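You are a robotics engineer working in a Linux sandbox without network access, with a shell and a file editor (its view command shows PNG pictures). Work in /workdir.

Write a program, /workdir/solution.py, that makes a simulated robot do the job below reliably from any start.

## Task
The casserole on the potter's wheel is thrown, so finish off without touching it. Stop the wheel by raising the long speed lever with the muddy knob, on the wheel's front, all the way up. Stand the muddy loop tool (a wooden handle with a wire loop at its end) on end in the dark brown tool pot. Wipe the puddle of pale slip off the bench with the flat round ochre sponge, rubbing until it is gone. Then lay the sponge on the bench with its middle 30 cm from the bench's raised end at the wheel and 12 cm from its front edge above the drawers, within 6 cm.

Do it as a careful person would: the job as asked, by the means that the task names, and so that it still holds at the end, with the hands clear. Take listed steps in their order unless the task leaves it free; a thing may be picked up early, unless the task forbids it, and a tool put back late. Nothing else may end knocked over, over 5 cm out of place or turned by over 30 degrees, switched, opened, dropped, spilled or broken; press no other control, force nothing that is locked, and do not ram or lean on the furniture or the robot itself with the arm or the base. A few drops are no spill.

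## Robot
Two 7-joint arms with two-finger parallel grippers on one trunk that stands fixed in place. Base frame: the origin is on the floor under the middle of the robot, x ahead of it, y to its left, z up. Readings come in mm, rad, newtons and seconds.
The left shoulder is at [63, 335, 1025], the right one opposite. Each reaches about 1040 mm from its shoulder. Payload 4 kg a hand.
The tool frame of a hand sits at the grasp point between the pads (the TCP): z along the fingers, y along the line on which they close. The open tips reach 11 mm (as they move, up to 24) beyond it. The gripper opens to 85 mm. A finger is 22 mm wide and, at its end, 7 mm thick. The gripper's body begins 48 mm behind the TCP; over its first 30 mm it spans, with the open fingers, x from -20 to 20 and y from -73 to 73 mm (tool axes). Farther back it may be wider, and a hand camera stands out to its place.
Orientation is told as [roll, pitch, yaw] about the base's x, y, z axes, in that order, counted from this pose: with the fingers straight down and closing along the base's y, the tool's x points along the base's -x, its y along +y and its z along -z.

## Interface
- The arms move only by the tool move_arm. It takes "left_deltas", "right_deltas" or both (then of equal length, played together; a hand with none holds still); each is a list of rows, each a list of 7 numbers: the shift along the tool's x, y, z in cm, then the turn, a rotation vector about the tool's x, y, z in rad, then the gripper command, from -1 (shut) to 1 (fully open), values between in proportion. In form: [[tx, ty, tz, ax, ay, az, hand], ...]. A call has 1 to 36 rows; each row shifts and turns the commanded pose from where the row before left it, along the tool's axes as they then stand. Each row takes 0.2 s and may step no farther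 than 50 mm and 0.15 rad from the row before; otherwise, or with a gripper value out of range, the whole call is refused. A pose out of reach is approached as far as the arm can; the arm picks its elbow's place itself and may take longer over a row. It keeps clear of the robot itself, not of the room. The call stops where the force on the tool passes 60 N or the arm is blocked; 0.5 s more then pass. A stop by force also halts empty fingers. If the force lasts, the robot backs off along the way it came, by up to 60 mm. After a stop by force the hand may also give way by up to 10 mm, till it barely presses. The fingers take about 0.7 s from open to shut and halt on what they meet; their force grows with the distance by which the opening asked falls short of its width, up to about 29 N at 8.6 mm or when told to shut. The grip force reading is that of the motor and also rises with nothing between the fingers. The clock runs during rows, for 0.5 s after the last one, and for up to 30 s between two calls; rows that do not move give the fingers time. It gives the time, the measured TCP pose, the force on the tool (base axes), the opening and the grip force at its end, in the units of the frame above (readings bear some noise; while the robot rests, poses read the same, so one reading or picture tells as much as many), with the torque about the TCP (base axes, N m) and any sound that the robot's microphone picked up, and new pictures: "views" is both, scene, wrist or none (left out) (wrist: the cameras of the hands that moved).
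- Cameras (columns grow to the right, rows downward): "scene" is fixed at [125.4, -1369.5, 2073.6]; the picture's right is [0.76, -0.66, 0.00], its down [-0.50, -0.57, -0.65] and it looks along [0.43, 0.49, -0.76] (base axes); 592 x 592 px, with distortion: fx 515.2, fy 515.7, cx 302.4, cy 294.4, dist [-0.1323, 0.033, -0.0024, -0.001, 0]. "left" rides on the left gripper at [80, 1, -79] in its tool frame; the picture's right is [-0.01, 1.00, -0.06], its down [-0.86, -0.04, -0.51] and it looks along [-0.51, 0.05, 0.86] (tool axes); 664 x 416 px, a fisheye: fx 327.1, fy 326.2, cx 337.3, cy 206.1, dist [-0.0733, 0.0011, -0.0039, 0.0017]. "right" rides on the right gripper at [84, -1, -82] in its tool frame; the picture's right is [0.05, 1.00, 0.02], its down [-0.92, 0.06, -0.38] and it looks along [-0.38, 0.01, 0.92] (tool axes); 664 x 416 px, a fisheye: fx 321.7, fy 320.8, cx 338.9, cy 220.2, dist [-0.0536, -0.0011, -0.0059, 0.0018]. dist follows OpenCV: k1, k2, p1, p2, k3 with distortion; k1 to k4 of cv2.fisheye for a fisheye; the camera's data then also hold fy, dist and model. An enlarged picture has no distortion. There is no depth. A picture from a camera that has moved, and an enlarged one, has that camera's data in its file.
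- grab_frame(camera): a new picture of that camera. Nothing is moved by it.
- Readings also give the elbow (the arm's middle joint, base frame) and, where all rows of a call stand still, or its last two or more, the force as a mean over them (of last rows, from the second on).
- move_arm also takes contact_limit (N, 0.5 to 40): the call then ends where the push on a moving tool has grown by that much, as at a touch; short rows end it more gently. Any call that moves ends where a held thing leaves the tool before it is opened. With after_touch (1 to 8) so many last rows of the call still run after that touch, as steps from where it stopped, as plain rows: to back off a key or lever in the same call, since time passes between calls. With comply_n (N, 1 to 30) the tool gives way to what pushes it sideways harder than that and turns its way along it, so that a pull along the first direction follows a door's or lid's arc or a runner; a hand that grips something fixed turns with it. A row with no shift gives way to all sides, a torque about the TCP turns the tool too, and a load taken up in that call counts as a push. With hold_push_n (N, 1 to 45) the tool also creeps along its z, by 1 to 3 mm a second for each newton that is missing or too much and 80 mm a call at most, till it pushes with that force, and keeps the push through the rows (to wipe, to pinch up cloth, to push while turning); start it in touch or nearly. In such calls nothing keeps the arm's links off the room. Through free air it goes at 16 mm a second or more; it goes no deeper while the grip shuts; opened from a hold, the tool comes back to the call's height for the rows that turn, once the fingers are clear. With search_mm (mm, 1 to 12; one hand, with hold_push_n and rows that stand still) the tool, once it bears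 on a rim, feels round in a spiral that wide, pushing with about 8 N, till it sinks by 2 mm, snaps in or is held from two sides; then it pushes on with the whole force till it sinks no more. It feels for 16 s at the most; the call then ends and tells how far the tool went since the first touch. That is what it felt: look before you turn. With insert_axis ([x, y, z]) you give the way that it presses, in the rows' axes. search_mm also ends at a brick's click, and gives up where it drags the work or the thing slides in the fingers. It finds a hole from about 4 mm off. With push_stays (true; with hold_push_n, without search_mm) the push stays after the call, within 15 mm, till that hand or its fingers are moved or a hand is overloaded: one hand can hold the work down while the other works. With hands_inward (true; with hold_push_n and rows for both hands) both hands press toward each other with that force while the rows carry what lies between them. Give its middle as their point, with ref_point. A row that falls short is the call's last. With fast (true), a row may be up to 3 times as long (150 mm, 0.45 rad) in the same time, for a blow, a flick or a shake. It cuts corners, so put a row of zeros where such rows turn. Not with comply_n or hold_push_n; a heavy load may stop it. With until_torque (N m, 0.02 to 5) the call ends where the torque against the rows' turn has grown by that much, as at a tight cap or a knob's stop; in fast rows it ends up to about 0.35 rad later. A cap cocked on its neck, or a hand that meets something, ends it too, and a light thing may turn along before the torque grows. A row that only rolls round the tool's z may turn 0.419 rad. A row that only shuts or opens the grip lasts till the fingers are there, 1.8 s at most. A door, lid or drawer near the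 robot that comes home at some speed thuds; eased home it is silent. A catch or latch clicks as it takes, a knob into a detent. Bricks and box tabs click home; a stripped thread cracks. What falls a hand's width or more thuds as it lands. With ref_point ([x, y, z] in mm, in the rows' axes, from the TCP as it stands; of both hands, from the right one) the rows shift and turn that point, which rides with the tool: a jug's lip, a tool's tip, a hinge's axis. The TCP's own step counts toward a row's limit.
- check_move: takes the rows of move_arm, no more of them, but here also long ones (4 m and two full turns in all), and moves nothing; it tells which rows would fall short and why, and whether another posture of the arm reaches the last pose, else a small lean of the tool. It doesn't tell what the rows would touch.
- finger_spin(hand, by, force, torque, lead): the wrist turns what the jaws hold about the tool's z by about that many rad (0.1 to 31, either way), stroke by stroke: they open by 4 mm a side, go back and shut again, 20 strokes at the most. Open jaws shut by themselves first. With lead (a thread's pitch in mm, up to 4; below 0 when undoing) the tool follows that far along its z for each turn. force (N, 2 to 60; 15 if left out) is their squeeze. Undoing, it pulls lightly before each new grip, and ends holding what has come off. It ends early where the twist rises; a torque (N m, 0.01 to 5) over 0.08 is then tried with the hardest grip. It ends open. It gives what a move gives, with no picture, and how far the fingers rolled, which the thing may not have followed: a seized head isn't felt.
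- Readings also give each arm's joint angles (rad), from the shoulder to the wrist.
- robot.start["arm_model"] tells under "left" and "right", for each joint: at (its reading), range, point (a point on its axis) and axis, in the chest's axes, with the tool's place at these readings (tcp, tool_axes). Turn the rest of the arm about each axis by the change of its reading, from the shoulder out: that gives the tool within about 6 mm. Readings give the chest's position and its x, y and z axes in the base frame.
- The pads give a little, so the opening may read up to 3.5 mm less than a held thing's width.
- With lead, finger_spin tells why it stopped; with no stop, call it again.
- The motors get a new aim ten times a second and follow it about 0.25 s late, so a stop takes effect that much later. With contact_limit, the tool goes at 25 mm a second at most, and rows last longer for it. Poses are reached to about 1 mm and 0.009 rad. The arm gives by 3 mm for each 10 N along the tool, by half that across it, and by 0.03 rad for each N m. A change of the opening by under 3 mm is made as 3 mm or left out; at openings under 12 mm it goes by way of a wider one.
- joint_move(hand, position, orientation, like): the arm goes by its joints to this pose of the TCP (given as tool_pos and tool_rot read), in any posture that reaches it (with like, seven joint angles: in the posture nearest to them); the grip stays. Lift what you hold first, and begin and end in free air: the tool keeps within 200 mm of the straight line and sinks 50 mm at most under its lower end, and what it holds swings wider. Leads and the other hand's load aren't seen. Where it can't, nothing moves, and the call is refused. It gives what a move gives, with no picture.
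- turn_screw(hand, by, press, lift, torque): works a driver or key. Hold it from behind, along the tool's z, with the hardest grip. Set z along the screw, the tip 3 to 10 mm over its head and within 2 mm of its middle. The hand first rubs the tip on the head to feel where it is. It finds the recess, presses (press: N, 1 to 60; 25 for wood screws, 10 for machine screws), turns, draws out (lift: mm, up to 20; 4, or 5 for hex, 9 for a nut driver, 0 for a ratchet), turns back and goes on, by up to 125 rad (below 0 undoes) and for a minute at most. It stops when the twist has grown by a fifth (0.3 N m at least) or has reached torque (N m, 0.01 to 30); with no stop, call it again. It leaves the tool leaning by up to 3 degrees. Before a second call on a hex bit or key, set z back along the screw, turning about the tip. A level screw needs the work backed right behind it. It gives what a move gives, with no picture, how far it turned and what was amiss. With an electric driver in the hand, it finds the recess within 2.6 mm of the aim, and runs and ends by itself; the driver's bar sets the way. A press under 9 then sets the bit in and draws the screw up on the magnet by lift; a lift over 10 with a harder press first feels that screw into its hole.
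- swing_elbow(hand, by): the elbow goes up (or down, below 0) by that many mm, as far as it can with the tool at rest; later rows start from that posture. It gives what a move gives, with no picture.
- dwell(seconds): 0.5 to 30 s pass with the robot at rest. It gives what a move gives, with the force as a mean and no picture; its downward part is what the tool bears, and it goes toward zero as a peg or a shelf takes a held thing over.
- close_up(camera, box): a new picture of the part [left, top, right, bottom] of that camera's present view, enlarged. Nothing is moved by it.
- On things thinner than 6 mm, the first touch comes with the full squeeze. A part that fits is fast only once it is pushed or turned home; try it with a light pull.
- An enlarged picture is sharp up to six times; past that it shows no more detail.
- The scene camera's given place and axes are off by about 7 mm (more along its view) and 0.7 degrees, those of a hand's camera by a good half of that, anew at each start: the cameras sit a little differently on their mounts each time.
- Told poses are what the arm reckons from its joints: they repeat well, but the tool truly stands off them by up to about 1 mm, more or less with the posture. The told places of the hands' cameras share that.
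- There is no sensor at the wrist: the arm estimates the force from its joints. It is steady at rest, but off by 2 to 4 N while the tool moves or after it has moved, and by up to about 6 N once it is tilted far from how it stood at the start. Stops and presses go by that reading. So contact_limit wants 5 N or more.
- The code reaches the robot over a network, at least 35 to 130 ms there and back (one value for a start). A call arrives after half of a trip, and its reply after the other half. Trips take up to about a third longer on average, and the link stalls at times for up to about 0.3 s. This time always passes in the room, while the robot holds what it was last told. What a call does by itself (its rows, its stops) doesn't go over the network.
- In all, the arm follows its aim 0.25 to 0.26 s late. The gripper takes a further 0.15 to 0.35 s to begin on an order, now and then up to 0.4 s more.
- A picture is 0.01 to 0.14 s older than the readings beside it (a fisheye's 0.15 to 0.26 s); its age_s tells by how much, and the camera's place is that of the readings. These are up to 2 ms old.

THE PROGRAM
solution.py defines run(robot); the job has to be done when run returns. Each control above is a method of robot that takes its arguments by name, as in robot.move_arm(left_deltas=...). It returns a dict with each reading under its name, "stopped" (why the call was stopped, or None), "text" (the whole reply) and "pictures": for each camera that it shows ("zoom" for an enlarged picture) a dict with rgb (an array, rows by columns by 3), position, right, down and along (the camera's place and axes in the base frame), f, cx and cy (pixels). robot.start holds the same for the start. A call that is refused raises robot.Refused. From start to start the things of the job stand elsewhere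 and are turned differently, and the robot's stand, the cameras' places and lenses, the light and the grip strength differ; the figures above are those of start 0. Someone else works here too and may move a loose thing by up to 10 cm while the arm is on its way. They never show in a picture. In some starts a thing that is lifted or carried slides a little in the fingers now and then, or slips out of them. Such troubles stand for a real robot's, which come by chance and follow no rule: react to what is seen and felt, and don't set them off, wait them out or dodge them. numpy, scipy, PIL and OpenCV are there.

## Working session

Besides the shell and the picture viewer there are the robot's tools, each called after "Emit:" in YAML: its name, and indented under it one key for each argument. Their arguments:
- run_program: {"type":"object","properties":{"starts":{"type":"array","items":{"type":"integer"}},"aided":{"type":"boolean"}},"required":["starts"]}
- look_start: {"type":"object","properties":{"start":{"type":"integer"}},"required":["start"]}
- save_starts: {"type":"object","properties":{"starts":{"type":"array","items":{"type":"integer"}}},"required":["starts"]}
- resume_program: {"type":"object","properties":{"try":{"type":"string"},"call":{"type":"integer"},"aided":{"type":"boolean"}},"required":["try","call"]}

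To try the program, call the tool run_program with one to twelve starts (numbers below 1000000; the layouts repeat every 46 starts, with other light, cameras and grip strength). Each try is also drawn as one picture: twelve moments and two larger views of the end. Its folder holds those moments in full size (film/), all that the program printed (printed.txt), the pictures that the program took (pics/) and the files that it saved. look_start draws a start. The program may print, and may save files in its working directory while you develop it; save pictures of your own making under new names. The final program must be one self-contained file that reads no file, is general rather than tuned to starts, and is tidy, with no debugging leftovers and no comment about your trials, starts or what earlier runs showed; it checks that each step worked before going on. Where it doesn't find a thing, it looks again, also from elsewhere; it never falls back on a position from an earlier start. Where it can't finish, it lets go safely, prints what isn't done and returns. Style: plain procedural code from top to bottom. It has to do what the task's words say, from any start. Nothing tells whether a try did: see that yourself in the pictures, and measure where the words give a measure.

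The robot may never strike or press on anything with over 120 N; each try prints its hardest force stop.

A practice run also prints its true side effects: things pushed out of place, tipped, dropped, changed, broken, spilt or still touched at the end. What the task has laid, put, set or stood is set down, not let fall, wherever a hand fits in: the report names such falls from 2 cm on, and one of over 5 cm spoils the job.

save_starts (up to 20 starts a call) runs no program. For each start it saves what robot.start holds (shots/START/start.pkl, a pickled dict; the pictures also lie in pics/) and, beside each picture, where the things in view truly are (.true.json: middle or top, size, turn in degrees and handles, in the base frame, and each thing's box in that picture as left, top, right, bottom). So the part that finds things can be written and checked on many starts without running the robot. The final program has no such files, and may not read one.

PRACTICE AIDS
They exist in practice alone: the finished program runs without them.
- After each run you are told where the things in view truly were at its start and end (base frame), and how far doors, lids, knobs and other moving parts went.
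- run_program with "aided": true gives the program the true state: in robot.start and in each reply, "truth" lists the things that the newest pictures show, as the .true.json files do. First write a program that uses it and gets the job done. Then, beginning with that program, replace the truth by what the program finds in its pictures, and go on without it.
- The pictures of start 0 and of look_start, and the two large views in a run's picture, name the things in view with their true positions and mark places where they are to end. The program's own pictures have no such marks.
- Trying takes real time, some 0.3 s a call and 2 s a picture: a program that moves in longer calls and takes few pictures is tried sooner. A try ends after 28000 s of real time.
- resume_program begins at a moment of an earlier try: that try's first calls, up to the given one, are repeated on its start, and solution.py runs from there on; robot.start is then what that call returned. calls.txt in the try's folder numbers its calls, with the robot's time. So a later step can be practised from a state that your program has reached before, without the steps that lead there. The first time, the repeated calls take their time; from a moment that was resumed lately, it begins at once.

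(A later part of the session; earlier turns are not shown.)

View /workdir/my/m.png

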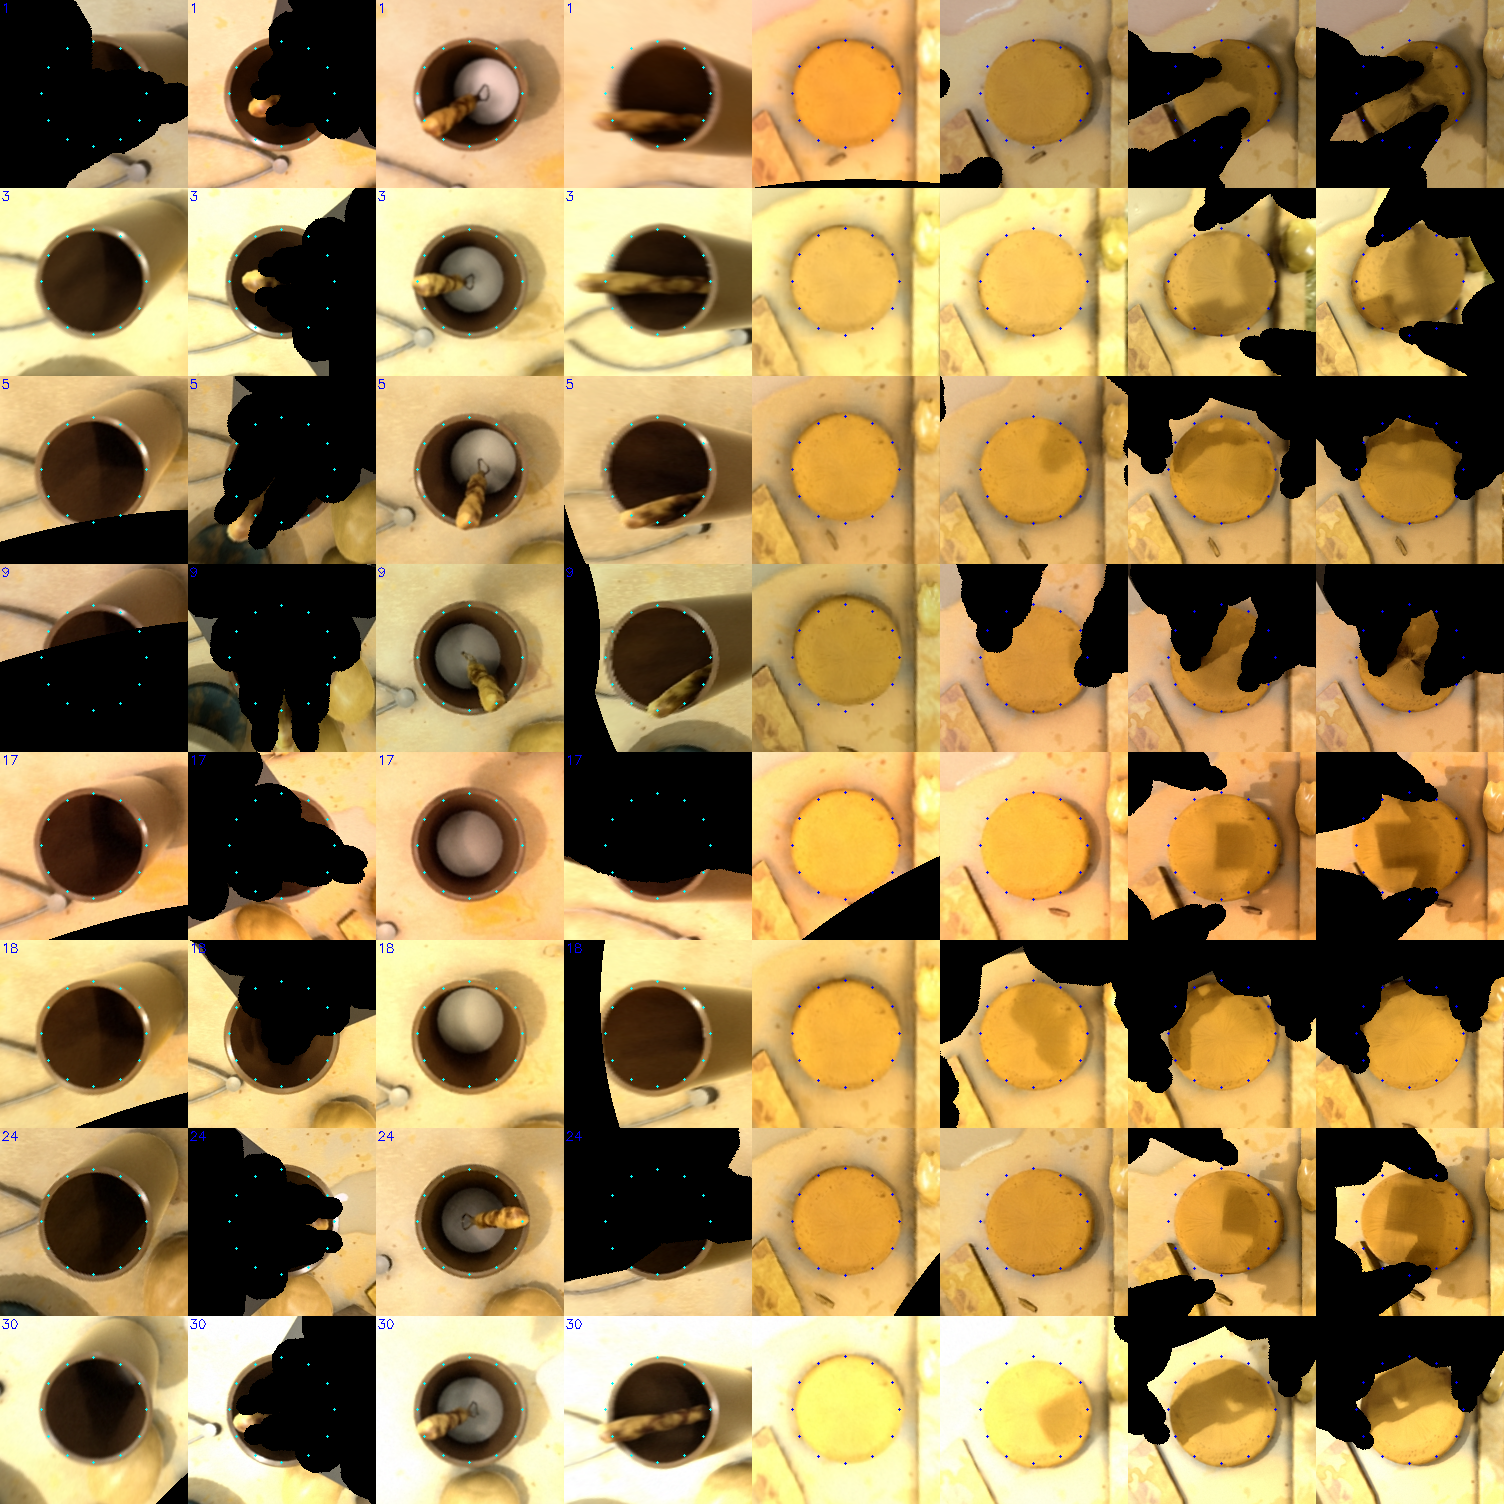

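```bash
cd /workdir && ls && wc -l src/* && cat src/a_head.py src/b_move.py
```

```text
build.sh
bx.sh
ed.py
geo.py
head0.py
kt.py
lg.py
mock.py
mockall.sh
mont.py
my
pics
pm.py
pt.py
runs
shots
solution.py
src
start0
t_cal.py
tab.py
tab2.py
   55 src/a_head.py
  322 src/b_move.py
  210 src/c_see.py
   45 src/c_stub.py
  222 src/d_job.py
   54 src/x_exp.py
   47 src/z_debug.py
  955 total
"""Finish off at the potter's wheel: stop it, put the loop tool away, wipe the bench.

Lengths are in mm and angles in rad. Once the bench is found, all places are in its frame: the
origin is the front corner of its top at the raised end, x runs from the front edge to the wall,
y along the front edge toward the wheel, z up. A pose is a 4 x 4 matrix. The dict `job` holds
the robot, its last readings and what has been found so far.
"""
from itertools import product

import cv2
import numpy as np
from scipy import ndimage
from scipy.optimize import least_squares
from scipy.spatial.transform import Rotation

HANDS = ("left", "right")
X, Y, Z = np.eye(3)
DEG = np.pi / 180
FINGERS_DOWN = np.diag([-1.0, 1.0, -1.0])
OPEN = 85.0
FIELD = 61 * DEG
WRIST_TO_TCP, ARM_LENGTH = 310.0, 735.0
REST = np.array([-1.23, 0.0, 0.0, 1.8, -0.68, 1.57, 1.97])

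# Sizes of the things.
ROD_RADIUS, KNOB_RADIUS, KNOB_MIDDLE, KNOB_STRAIGHT = 6.5, 17.0, 190.0, 9.0
LEVER_UP = 32.3 * DEG
TOOL_LENGTH, HANDLE_LENGTH, HANDLE_RADIUS = 130.0, 81.0, 7.5
POT_RADIUS, POT_WALL, POT_HEIGHT, POT_FLOOR = 42.0, 5.0, 115.0, 10.0
SPONGE_RADIUS, SPONGE_HEIGHT = 43.0, 25.0
SPONGE_GOAL = np.array([120.0, -300.0])

# The build of the work place: it tells where to look and what to keep clear of.
BENCH_HEIGHT = 715.0
LIP_WIDTH, LIP_HEIGHT = 26.0, 7.0
TRAY_FRONT, TRAY_TOP = 258.0, -32.0
LEVER_MOUNT = np.array([238.0, 143.0, -182.0])
KEEP_OUT = np.array([
    [[0, -2000, -800], [900, 0, 0]],           # bench
    [[-40, -2000, -800], [0, -80, -90]],       # drawer handles
    [[0, -26, 0], [450, 0, 7]],                # raised end
    [[272, -26, 0], [318, 0, 20]],             # clay on the raised end
    [[256, 0, -110], [700, 475, -28]],         # splash tray
    [[272, 0, -800], [700, 465, -100]],        # wheel housing
    [[320, 100, -100], [620, 400, 165]],       # casserole
    [[330, -2000, 0], [900, -268, 95]],        # low things at the back of the bench
    [[405, -268, 0], [900, 0, 40]],
    [[240, -2000, 0], [900, -480, 25]],
    [[510, -2000, 0], [900, 70, 270]],         # tall things at the wall
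], float)
TRUNK = np.array([[[-200, -445, 690], [175, 445, 745]], [[-100, -100, 0], [100, 100, 700]]], float)


class Unfinished(Exception):
    """A step of the job could not be done."""
# ---------------------------------------------------------------- poses

def shift(v):
    T = np.eye(4)
    T[:len(v), 3] = v
    return T


def turn(axis, angle):
    T = np.eye(4)
    T[:3, :3] = Rotation.from_rotvec(axis * angle).as_matrix()
    return T


def apply(T, points):
    return np.asarray(points, float) @ T[:3, :3].T + T[:3, 3]


def norm(v):
    return np.linalg.norm(v, axis=-1)


def unit(v):
    return v / norm(v)[..., None]


def facing(heading, tilt):
    """Fingers leaning from straight down toward the heading, the camera on that side."""
    return turn(Z, heading) @ turn(Y, -tilt) @ turn(X, np.pi)


def tip_reach(width):
    """How far the finger tips reach beyond the TCP at this opening."""
    return np.sqrt(57.15 ** 2 - (width / 2 - 6.2) ** 2) - 33.15


def hand_balls(width):
    """The hand as balls in the tool frame: x, y, z, radius, clearance wanted."""
    tip, half = tip_reach(width), width / 2
    side = np.array([
        [7.5, half + 3.5, tip - 3.5, 3.5, 2], [-7.5, half + 3.5, tip - 3.5, 3.5, 2],
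        [0, half + 6, tip - 18, 10, 4], [0, half + 6, tip - 32, 11, 4],
        [0, half + 7, tip - 46, 14, 5], [0, half + 20, tip - 50, 13, 6],
        [0, half / 2 + 38, -55, 14, 8], [0, 57, -78, 14, 8],
        [0, half / 2 + 8, -48, 19, 8], [0, 22, -72, 21, 10], [58, 28, -153, 24, 15]])
    middle = [[0, 0, z, 41, 20] for z in (-125, -160, -200, -245)]
    middle += [[-42, 0, -98, 17, 10], [82, 0, -100, 21, 15], [55, 0, -115, 12, 15]]
    return np.vstack([side, side * [1, -1, 1, 1, 1], middle])


def lowest_tip(T, width):
    tips = hand_balls(width)
    tips = tips[tips[:, 3] < 4]
    return (apply(T, tips[:, :3])[:, 2] - tips[:, 3]).min()


def tips_at(place, attitude, width, height):
    """The pose with the pads' ends over a place and their lowest corner at this height."""
    T = shift(place) @ attitude @ shift([0, 0, 8 - tip_reach(width)])
    return shift([0, 0, height - lowest_tip(T, width)]) @ T


def raised(T, height):
    """The pose moved straight up to this height, unless it is higher already."""
    return shift([0, 0, max(0.0, height - T[2, 3])]) @ T


# ---------------------------------------------------------------- arm model

def arm_chain(job, hand, q):
    """Tool poses, joint axes and joint points for rows of joint angles."""
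    model = job["robot"].start["arm_model"][hand]
    chest = shift(job["now"]["chest position"])
    chest[:3, :3] = np.transpose(job["now"]["chest axes"])
    T = np.tile(np.linalg.inv(job["bench"]) @ chest, (len(q), 1, 1))
    axes, points = [], []
    for axis, point, angle in zip(np.array(model["axis"]), np.array(model["point"]),
                                  (q - model["at"]).T):
        axes.append(T[:, :3, :3] @ axis)
        points.append(T[:, :3, :3] @ point + T[:, :3, 3])
        joint = np.tile(np.eye(4), (len(q), 1, 1))
        joint[:, :3, :3] = Rotation.from_rotvec(np.outer(angle, axis)).as_matrix()
        joint[:, :3, 3] = point - joint[:, :3, :3] @ point
        T = T @ joint
    tool = shift(model["tcp"])
    tool[:3, :3] = np.transpose(model["tool_axes"])
    return T @ tool, np.stack(axes, 1), np.stack(points, 1)


def pose_gap(A, B):
    """Shift and rotation vector that lead from poses A to poses B."""
    spin = Rotation.from_matrix(B[..., :3, :3] @ np.swapaxes(A[..., :3, :3], -1, -2))
    return B[..., :3, 3] - A[..., :3, 3], spin.as_rotvec()


def between(A, B, part):
    way, spin = pose_gap(A, B)
    T = A.copy()
    T[..., :3, :3] = Rotation.from_rotvec(spin * part).as_matrix() @ A[..., :3, :3]
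    T[..., :3, 3] += way * part
    return T


def solve(job, hand, q, goals, rounds):
    """Damped least-squares steps of the joints toward the goal poses."""
    for _ in range(rounds):
        T, axes, points = arm_chain(job, hand, q)
        way, spin = pose_gap(T, goals)
        Jt = np.concatenate([np.cross(axes, T[:, None, :3, 3] - points) / 1000, axes], 2)
        gap = np.concatenate([way / 1000, spin], 1)[..., None]
        step = (Jt @ np.linalg.solve(np.swapaxes(Jt, 1, 2) @ Jt + 2e-4 * np.eye(6), gap))[..., 0]
        q = q + step / np.maximum(1, np.abs(step).max(1, keepdims=True) / 0.6)
    return q


def box_distance(boxes, points):
    beyond = np.maximum(boxes[:, 0] - points[..., None, :], points[..., None, :] - boxes[:, 1])
    return norm(np.maximum(beyond, 0)).min(-1)


def free_space(job, points):
    """Distance from points to the furniture, the trunk and the wall of the pot."""
    free = np.minimum(box_distance(KEEP_OUT, points),
                      box_distance(TRUNK, apply(job["bench"], points)))
    if job["pot"] is not None:
        out = norm(points[..., :2] - job["pot"]) - POT_RADIUS
        top = POT_FLOOR + TOOL_LENGTH
        if not job["pot_filled"]:
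            out, top = np.maximum(out, -out - POT_WALL), POT_HEIGHT
        free = np.minimum(free, np.hypot(np.maximum(out, 0), np.maximum(points[..., 2] - top, 0)))
    return free


def crowding(job, T, balls):
    """0 where the hand has the clearance it wants, 1 where it touches."""
    centres = balls[:, :3] @ np.swapaxes(T[..., :3, :3], -1, -2) + T[..., None, :3, 3]
    return np.maximum(0, 1 - ((free_space(job, centres) - balls[:, 3]) / balls[:, 4]).min(-1))


def strain(job, hand, q, balls, goals=None):
    """0 for an easy posture, 1 or more at a collision, a joint's end or a missed goal."""
    T, _, points = arm_chain(job, hand, q)
    part = np.linspace(0, 1, 6)[:, None]
    forearm = points[:, 3:4] * (1 - part) + points[:, 5:6] * part
    low, high = np.transpose(job["robot"].start["arm_model"][hand]["range"])
    wrist = points[:, 5:6] * (1 - part) + T[:, None, :3, 3] * part
    other = arm_chain(job, HANDS[1 - HANDS.index(hand)], REST[None])[0][0]
    apart = norm(np.concatenate([forearm, wrist], 1) - apply(other, -70 * Z)).min(1)
    worst = [crowding(job, T, balls), 1 - (free_space(job, forearm).min(1) - 65) / 50,
             1 - (np.minimum(q - low, high - q).min(1) - 0.05) / 0.3, 1 - (apart - 190) / 60]
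    if goals is not None:
        way, spin = pose_gap(T, goals)
        worst.append(norm(way) / 4 + norm(spin) / 0.03 - 0.25)
    return np.max(worst, 0)


def follow(job, hand, q, goals, balls, steps):
    """Play straight moves through: the last posture, the worst strain, the joints' travel."""
    start = arm_chain(job, hand, q)[0]
    worst = travel = np.zeros(len(q))
    for part in np.arange(1, steps + 1) / steps:
        aim, before = between(start, goals, part), q
        q = solve(job, hand, q, aim, 3)
        worst = np.maximum(worst, strain(job, hand, q, balls, aim))
        travel = travel + np.abs(q - before).max(1)
    way, spin = pose_gap(start, goals)
    whirl = travel / (0.3 + norm(way) / 100 + 2 * norm(spin))
    return q, np.maximum(worst, 2 * whirl - 1.3), travel


def swing(job, hand, q, goals, balls):
    """The same for moves by the joints, which may not stray far from the straight line."""
    first, last = arm_chain(job, hand, q)[0][:, :3, 3], arm_chain(job, hand, goals)[0][:, :3, 3]
    worst = np.zeros(len(q))
    for part in np.arange(1, 11) / 10:
        posture = q + (goals - q) * part
        at = arm_chain(job, hand, posture)[0][:, :3, 3]
        sunk = np.minimum(first[:, 2], last[:, 2]) - at[:, 2]
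        astray = norm(first + (last - first) * part - at)
        worst = np.max([worst, strain(job, hand, posture, balls), sunk / 20 - 1.2,
                        astray / 50 - 3], 0)
    return goals, worst, np.abs(goals - q).max(1)


def stretch(job, hand, T):
    """0 where the wrist is within easy reach of the shoulder, 1 at arm's length."""
    shoulder = arm_chain(job, hand, REST[None])[2][0, 1]
    far = norm(T[..., :3, 3] - WRIST_TO_TCP * T[..., :3, 2] - shoulder)
    return np.maximum(0, np.maximum(1 - (ARM_LENGTH - 2 - far) / 30, (320 - far) / 55))


def plan(job, hand, routes, costs, width):
    """Ways for this hand to play one of the routes: (cost, hand, route's index, posture).

    The posture is that to swing into by the joints, or None to go there in a straight line.
    """
    balls = hand_balls(width)
    on_the_way = np.vstack([hand_balls(job["width"][hand]), job["load"]])
    rough = np.maximum(stretch(job, hand, routes), crowding(job, routes, balls)).max(1)
    costs = costs + 3 * rough ** 2
    picks = [i for i in np.argsort(costs) if rough[i] < 1][:70]
    if not picks:
        return []
    routes, now = routes[picks], np.tile(job["now"][hand + "_joint angles"], (len(picks), 1))
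    ways = []
    for seed in [None, *product((-0.7, 0.0, 0.7), (1.0, -1.0))]:
        if seed is None:
            first, worst, travel = follow(job, hand, now, routes[:, 0], on_the_way, 14)
        else:
            q = np.tile([0, 0.8, seed[0], 1.5, 0, seed[1], 0], (len(picks), 1))
            q = (solve(job, hand, q, routes[:, 0], 18) + np.pi) % (2 * np.pi) - np.pi
            first, worst, travel = swing(job, hand, now, q, on_the_way)
            worst = np.maximum(worst, strain(job, hand, q, on_the_way, routes[:, 0]))
            travel = travel + 1.5
        q = first
        for leg in range(1, routes.shape[1]):
            q, more, _ = follow(job, hand, q, routes[:, leg], balls, 4)
            worst = np.maximum(worst, more)
        total = costs[picks] + 4 * worst ** 2 + 0.15 * travel + 0.2 * first[:, 2] ** 2
        ways += [(total[k], hand, picks[k], None if seed is None else first[k])
                 for k in np.flatnonzero(worst < 1)]
    return ways


# ---------------------------------------------------------------- moving

def pose(job, hand):
    T = shift(job["now"][hand + "_tool_pos"])
    T[:3, :3] = Rotation.from_euler("xyz", job["now"][hand + "_tool_rot"]).as_matrix() @ FINGERS_DOWN
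    return np.linalg.inv(job["bench"]) @ T


def opening(job, hand):
    return job["now"][hand + "_gripper_width"]


def play(job, hand, rows, **options):
    """Play rows of move_arm; tell why they were stopped, or None."""
    for first in range(0, len(rows), 36):
        part = {hand + "_deltas": np.array(rows[first:first + 36], float).tolist()}
        job["now"] = job["robot"].move_arm(**part, **options)
        if job["now"]["stopped"]:
            return job["now"]["stopped"]
    return None


def move(job, hand, poses, step=40.0, **options):
    """Go through the poses in straight lines, `step` mm a row."""
    rows, last = [], pose(job, hand)
    for goal in poses:
        way, spin = pose_gap(last, goal)
        count, start = int(max(norm(way) / step, norm(spin) / 0.13)) + 1, last
        for k in range(1, count + 1):
            T = between(start, goal, k / count)
            way, spin = pose_gap(np.eye(4), np.linalg.inv(last) @ T)
            rows.append([*way / 10, *spin, 2 * job["width"][hand] / OPEN - 1])
            last = T
    return play(job, hand, rows, **options)


def set_fingers(job, hand, width):
    job["width"][hand] = width
    play(job, hand, [[0, 0, 0, 0, 0, 0, 2 * width / OPEN - 1]] * 2)


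def ease_fingers(job, hand, width):
    """Change the opening bit by bit, and move the hand so that the tips keep their depth."""
    widths = OPEN - np.linspace(np.sqrt(OPEN - job["width"][hand] + 9), np.sqrt(OPEN - width + 9), 6) ** 2 + 9
    job["width"][hand] = width
    rows = []
    for before, after in zip(widths, widths[1:]):
        order = min(1.0, 2 * after / OPEN - 1)
        rows += [[0, 0, 0, 0, 0, 0, order],
                 [0, 0, (tip_reach(before) - tip_reach(after)) / 10, 0, 0, 0, order]]
    play(job, hand, rows)


def swing_to(job, hand, T, posture):
    T = job["bench"] @ T
    angles = Rotation.from_matrix(T[:3, :3] @ FINGERS_DOWN).as_euler("xyz")
    job["now"] = job["robot"].joint_move(hand=hand, position=T[:3, 3].tolist(),
                                         orientation=angles.tolist(),
                                         like=[float(a) for a in posture])


def rest(job, hand):
    """Bring an arm up beside the trunk, from where its camera looks over the work place."""
    T = arm_chain(job, hand, REST[None])[0][0]
    for _ in range(3):
        try:
            swing_to(job, hand, T, REST)
            break
        except job["robot"].Refused:
            here = pose(job, hand)
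            move(job, hand, [raised(between(here, T, 0.4), min(T[2, 3], here[2, 3] + 200))])
    if job["busy"] == hand:
        job["busy"] = None


def approach(job, what, routes, costs, width, hands=HANDS):
    """Choose a hand and one of the routes, and go to its first pose: (hand, route's index).

    The costs are one list for all hands or a list for each hand.
    """
    routes, ways = np.array(routes), []
    for hand, own in zip(hands, np.broadcast_to(costs, (len(hands), len(routes)))):
        change = 0.0 if job["busy"] in (hand, None) else 0.4
        across = apply(job["bench"], routes[0, -1, :3, 3])[1] * (1 if hand == "right" else -1)
        ways += plan(job, hand, routes, own + change + max(0, across) / 400, width)
    for _, hand, index, posture in sorted(ways, key=lambda way: way[0])[:12]:
        if job["busy"] not in (hand, None):
            rest(job, job["busy"])
        job["busy"] = hand
        try:
            if posture is None:
                move(job, hand, [routes[index, 0]])
            else:
                swing_to(job, hand, routes[index, 0], posture)
        except job["robot"].Refused:
            continue
        return hand, index
    raise Unfinished("no arm reaches " + what)
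```

```bash
cd /workdir && cat src/c_see.py && cat src/c_stub.py
```

```text
# ---------------------------------------------------------------- pictures

def to_pixels(view, points):
    """Column and row at which a camera sees points of the base frame."""
    q = (points - view["position"]) @ np.transpose([view["right"], view["down"], view["along"]])
    off = norm(q[..., :2]) + 1e-9
    angle = np.arctan2(off, q[..., 2])
    out, terms = angle, list(view.get("dist", []))
    if view.get("model") != "fisheye":
        out, terms = np.tan(np.minimum(angle, FIELD)), terms[:2]
    out = out * np.polyval(terms[::-1] + [1], out ** 2)
    focal = np.array([view["f"], view.get("fy", view["f"])])
    pixels = q[..., :2] * (out / off)[..., None] * focal + [view["cx"], view["cy"]]
    return np.where(angle[..., None] < FIELD, pixels, -1000.0)


def make_view(job, shot, camera):
    """A picture that is blank (NaN) where the camera's own hand or its load hide the room."""
    view = dict(shot, camera=camera, colours=shot["rgb"].astype(np.float32))
    if camera in HANDS:
        T = job["bench"] @ pose(job, camera)
        view["position"] = shot["position"] + T[:3, :3] @ job["camera_error"][camera]
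        balls = np.vstack([hand_balls(opening(job, camera)), job["load"]])
        for ball in balls[balls[:, 2] > -80]:
            centre = apply(T, ball[:3])
            outline = to_pixels(view, centre + (ball[3] + 4) * unit(grid(*[[-3, -1, 1, 3]] * 3)))
            outline = outline[outline[..., 0] > -1000].astype(np.int32)
            if len(outline):
                cv2.fillConvexPoly(view["colours"], cv2.convexHull(outline), (np.nan,) * 3)
    return view


def picture(job, camera):
    return make_view(job, job["robot"].grab_frame(camera=camera)["pictures"][camera], camera)


def close_up(job, view, place, radius):
    """An enlarged picture of a place in the camera's present view."""
    rim = to_pixels(view, apply(job["bench"], place + radius * circle(16)))
    rim = np.clip(rim[rim[:, 0] > -1000], 0, np.array(view["rgb"].shape[1::-1]) - 1)
    if len(rim) == 0 or np.ptp(rim, axis=0).min() < 20:
        return view
    box = [int(side) for side in (*rim.min(0), *rim.max(0))]
    shot = job["robot"].close_up(camera=view["camera"], box=box)["pictures"]["zoom"]
    return make_view(job, shot, view["camera"])


def grid(*axes):
    return np.stack(np.meshgrid(*axes, indexing="ij"), -1).astype(float)


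def circle(count):
    angles = np.arange(count) * 2 * np.pi / count
    return np.stack([np.cos(angles), np.sin(angles), 0 * angles], -1)


def sample(job, view, points):
    """The colours that a view shows at points."""
    pixels = to_pixels(view, apply(job["bench"], points)).astype(np.float32)
    colours = cv2.remap(view["colours"], pixels.reshape(len(points), -1, 2), None,
                        cv2.INTER_LINEAR, borderValue=(np.nan,) * 3)
    return colours.reshape(points.shape)


def light(colours):
    return np.log(colours.mean(-1) + 15)


def pallor(colours):
    """High for the bench's top, lower for the reddish floor and for shade."""
    return 2.5 * np.log(colours[..., 1] + 40) - 1.5 * np.log(colours[..., 0] + 40)


def warmth(colours):
    """High for ochre, low for the pale slip."""
    return np.log((colours[..., :2].mean(-1) + 15) / (colours[..., 2] + 15))


def capped(step, typical):
    """Contrasts squeezed into -1 to 1, so that no single edge prevails; 0 where unseen."""
    return np.nan_to_num(step / (np.abs(step) + typical))


def climb(score, start, spans, count=7, rounds=4):
    """Search ever finer grids of parameters for the best score: (parameters, score)."""
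    best, spans = np.array(start, float), np.array(spans, float)
    for _ in range(rounds):
        steps = [np.linspace(-span, span, count if span else 1) for span in spans]
        rows = best + grid(*steps).reshape(-1, len(best))
        scores = score(rows)
        best, spans, count = rows[np.argmax(scores)], spans * 2 / (count - 1), 7
    return best, scores.max()


def placed(points, places, yaws):
    """The points turned about z and shifted, once for each place and yaw."""
    turns = Rotation.from_rotvec(np.outer(yaws, Z)).as_matrix()
    return points @ np.swapaxes(turns, 1, 2) + places[:, None]


def camera_error(hand, replies):
    """How far a hand's camera sits off its told place, from where it sees the open finger tips."""
    tip, half = tip_reach(OPEN) - 1, OPEN / 2
    edges = [([-10, half, z], -X) for z in tip - np.arange(4, 27, 2)]
    edges += [([10, half + 1.5, z], X) for z in tip - np.arange(4, 27, 4)]
    edges += [([10.5, half + 6.5, z], X) for z in tip - np.arange(2, 12, 2)]
    edges += [([x, half, tip], Z) for x in np.arange(-7, 7.1, 1.4)]
    edges += [([10.5, half + y, tip], X) for y in np.arange(1, 5.6, 0.6)]
    points, outward = (np.vstack([part, part * [1, -1, 1]]) for part in np.swapaxes(edges, 0, 1))

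    def score(errors):
        total = -0.02 * norm(errors) ** 2
        for reply, depth in product(replies, (0.7, 1.8)):
            shot = reply["pictures"][hand]
            view = dict(shot, colours=np.log(shot["rgb"] + np.float32(15)))
            frame = {"bench": pose({"now": reply, "bench": np.eye(4)}, hand)}
            outer, inner = (sample(frame, view, points + side * outward - errors[:, None])
                            for side in (depth, -depth))
            total = total + capped(norm(outer - inner), 0.5).sum(1)
        return total

    return climb(score, [0, 0, 0], [13, 13, 13], 19)[0]


# ---------------------------------------------------------------- finding the bench

def bench_outline():
    """Points on the bench's front edge and raised end, and the ways inward from them."""
    front = [[0, y, 0] for y in np.arange(-700, -39, 20)]
    end = [[x, 0, LIP_HEIGHT] for x in np.arange(10, 231, 10)]
    return np.array(front + end, float), np.array([X] * len(front) + [-Y] * len(end))


def search_bench(job, views):
    """Where the pale top and the wheel's tray stand out from the floor: a rough frame."""
    cell, reach = 6.0, 130
    corners = [np.arange(120, 800, cell), np.arange(-700, 450, cell)]
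    floor = grid(*[np.arange(-reach, len(c) + reach) * cell + c[0] for c in corners], [BENCH_HEIGHT])
    slopes = 0
    for view in views:
        colours = sample(dict(job, bench=np.eye(4)), view, floor[:, :, 0])
        slope = np.stack(np.gradient(pallor(colours)), -1)
        slope = np.nan_to_num(slope / (norm(slope)[..., None] + 0.1))
        blur = 1.5 if view["camera"] in HANDS else 3.0
        slopes = slopes + blur * cv2.GaussianBlur(slope, (0, 0), blur)
    points, inward = bench_outline()
    others = [([TRAY_FRONT - 25, y, 0], 0.5 * X) for y in range(60, 420, 20)]
    others += [([0, y, 0], -X) for y in range(30, 170, 20)] + [([x, 0, 0], Y) for x in range(-170, -29, 20)]
    points, inward = np.vstack([points, [p for p, _ in others]]), np.vstack([inward, [n for _, n in others]])
    found = []
    for yaw in np.arange(-70, 71) * DEG:
        cells = reach + np.round(apply(turn(Z, yaw), points) / cell).astype(int)
        votes = sum(slopes[i:i + len(corners[0]), j:j + len(corners[1])] @ way[:2].astype(np.float32)
                    for (i, j, _), way in zip(cells, apply(turn(Z, yaw), inward)))
        i, j = np.unravel_index(np.argmax(votes), votes.shape)
        found.append((votes[i, j], corners[0][i], corners[1][j], yaw))
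    _, x, y, yaw = max(found)
    return shift([x, y, BENCH_HEIGHT]) @ turn(Z, yaw)


def fit_bench(job, views):
    """Fit the bench's frame to the edges of its top: (frame, share of them that was seen)."""
    points, inward = bench_outline()

    def steps(rows, depth):
        inner, outer = (placed(points + side * inward, rows[:, :3], rows[:, 3])
                        for side in (depth, -depth))
        return np.array([capped(pallor(sample(job, view, inner)) - pallor(sample(job, view, outer)), 0.3)
                         for view in views])

    best, _ = climb(lambda rows: (steps(rows, 6.0) + steps(rows, 2.5)).sum((0, 2)),
                    [0, 0, 0, 0], [30, 30, 0, 3.5 * DEG], 15, 3)
    frame = job["bench"] @ shift(best[:3]) @ turn(Z, best[3])
    return frame, (steps(best[None], 8.0).max(0) > 0.2).mean()


# ---------------------------------------------------------------- finding the lever

def lever_outline(pivots, angles, eye):
    """Points on the outline of rod and knob as seen from the eye, and the ways outward."""
    axis = np.stack([0 * angles, np.cos(angles), np.sin(angles)], -1)[:, None]
    sight = unit(pivots[:, None] + KNOB_MIDDLE * axis - eye)
    across = unit(np.cross(axis, sight))
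    marks = [(s, ROD_RADIUS, a) for s in range(35, 150, 14) for a in (90, -90)]
    marks += [(KNOB_MIDDLE + KNOB_STRAIGHT, KNOB_RADIUS, a) for a in range(-90, 91, 18)]
    marks += [(KNOB_MIDDLE - KNOB_STRAIGHT, KNOB_RADIUS, side * a)
              for a in range(90, 145, 18) for side in (1, -1)]
    along, radius, around = np.transpose(marks)[..., None]
    outward = np.cos(around * DEG) * np.cross(sight, across) + np.sin(around * DEG) * across
    return pivots[:, None] + along * axis + radius * outward, outward


def find_lever(job, views, pivot, doubt):
    """The pale lever before the dark housing, within `doubt` of this pivot: (pivot, angle) or None."""
    def steps(rows, view, depth):
        eye = apply(np.linalg.inv(job["bench"]), view["position"])
        points, outward = lever_outline(rows[:, :3], rows[:, 3], eye)
        inner, outer = (light(sample(job, view, points + side * outward)) for side in (-depth, depth))
        return capped(inner - outer, 0.6)

    def score(rows):
        fit = sum(steps(rows, view, depth).sum(1) for view in views for depth in (1.5, 4.0))
        return fit - (norm(rows[:, :3] - pivot) / 12) ** 2

    best, _ = climb(score, [*pivot, LEVER_UP / 2], [doubt, doubt, doubt, 0.6 * LEVER_UP], 11, 1)
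    for reach in (0.4, 0.2, 0.1):
        best, _ = climb(score, best, reach * np.array([doubt, doubt, doubt, 8 * DEG]), 7, 2)
    if max((steps(best[None], view, 5.0) > 0.25).mean() for view in views) < 0.6:
        return None
    return best[:3], best[3]
# ---------------------------------------------------------------- seeing (aided)

def picture(job, hand):
    reply = job["robot"].grab_frame(camera=hand)
    job["truth"] = {**job.get("truth", {}), **{t["name"]: t for t in reply["truth"]}}
    job["pic"] = reply["pictures"][hand]
    return job["pic"]

def zoom(job, hand, point, size):
    c = job["pic"]
    Q = (apply(job["bench"], point) - c["position"]) @ np.array([c["right"], c["down"], c["along"]]).T
    r = np.hypot(Q[0], Q[1]); t = np.arctan2(r, Q[2])
    u, v = c["cx"] + c["f"] * t * Q[0] / r, c["cy"] + c["f"] * t * Q[1] / r
    h = size * c["f"] / norm(Q)
    job["robot"].close_up(camera=hand, box=[int(max(0, u - h)), int(max(0, v - h)), int(min(663, u + h)), int(min(415, v + h))])

def true(job, name):
    return job["truth"][name]

def local(job, p):
    return apply(np.linalg.inv(job["bench"]), p)

def find_bench(job, views):
    job["truth"] = {t["name"]: t for t in job["robot"].start["truth"]}
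    b = np.array(true(job, "pottery bench")["top"]); d = np.array(true(job, "wheel speed lever")["pivot"]) - b
    return shift(b) @ turn(Z, np.arctan2(d[1], d[0]) - np.arctan2(823, -112.5)) @ shift([-350, 680, 0])

def find_lever(job, views):
    t = true(job, "wheel speed lever")
    return local(job, t["pivot"]), LEVER_UP - t["now"] * DEG

def find_tool(job, view):
    t = true(job, "muddy loop tool")
    yaw = t["yaw"] * DEG - np.arctan2(job["bench"][1, 0], job["bench"][0, 0])
    return local(job, t["centre"])[:2] - 65 * np.array([np.cos(yaw), np.sin(yaw)]), yaw

def find_pot(job, view):
    return local(job, true(job, "brown tool pot")["centre"])[:2]

def find_sponge(job, view):
    return local(job, true(job, "muddy round sponge")["centre"])[:2]

def find_puddle(job, view):
    g = np.stack(np.meshgrid(np.arange(150, 300, 4.), np.arange(-260, -80, 4.)), -1).reshape(-1, 2)
    return g[(np.abs((g - [226, -171]) / [54, 72]) ** 2.5).sum(1) < 1]
```

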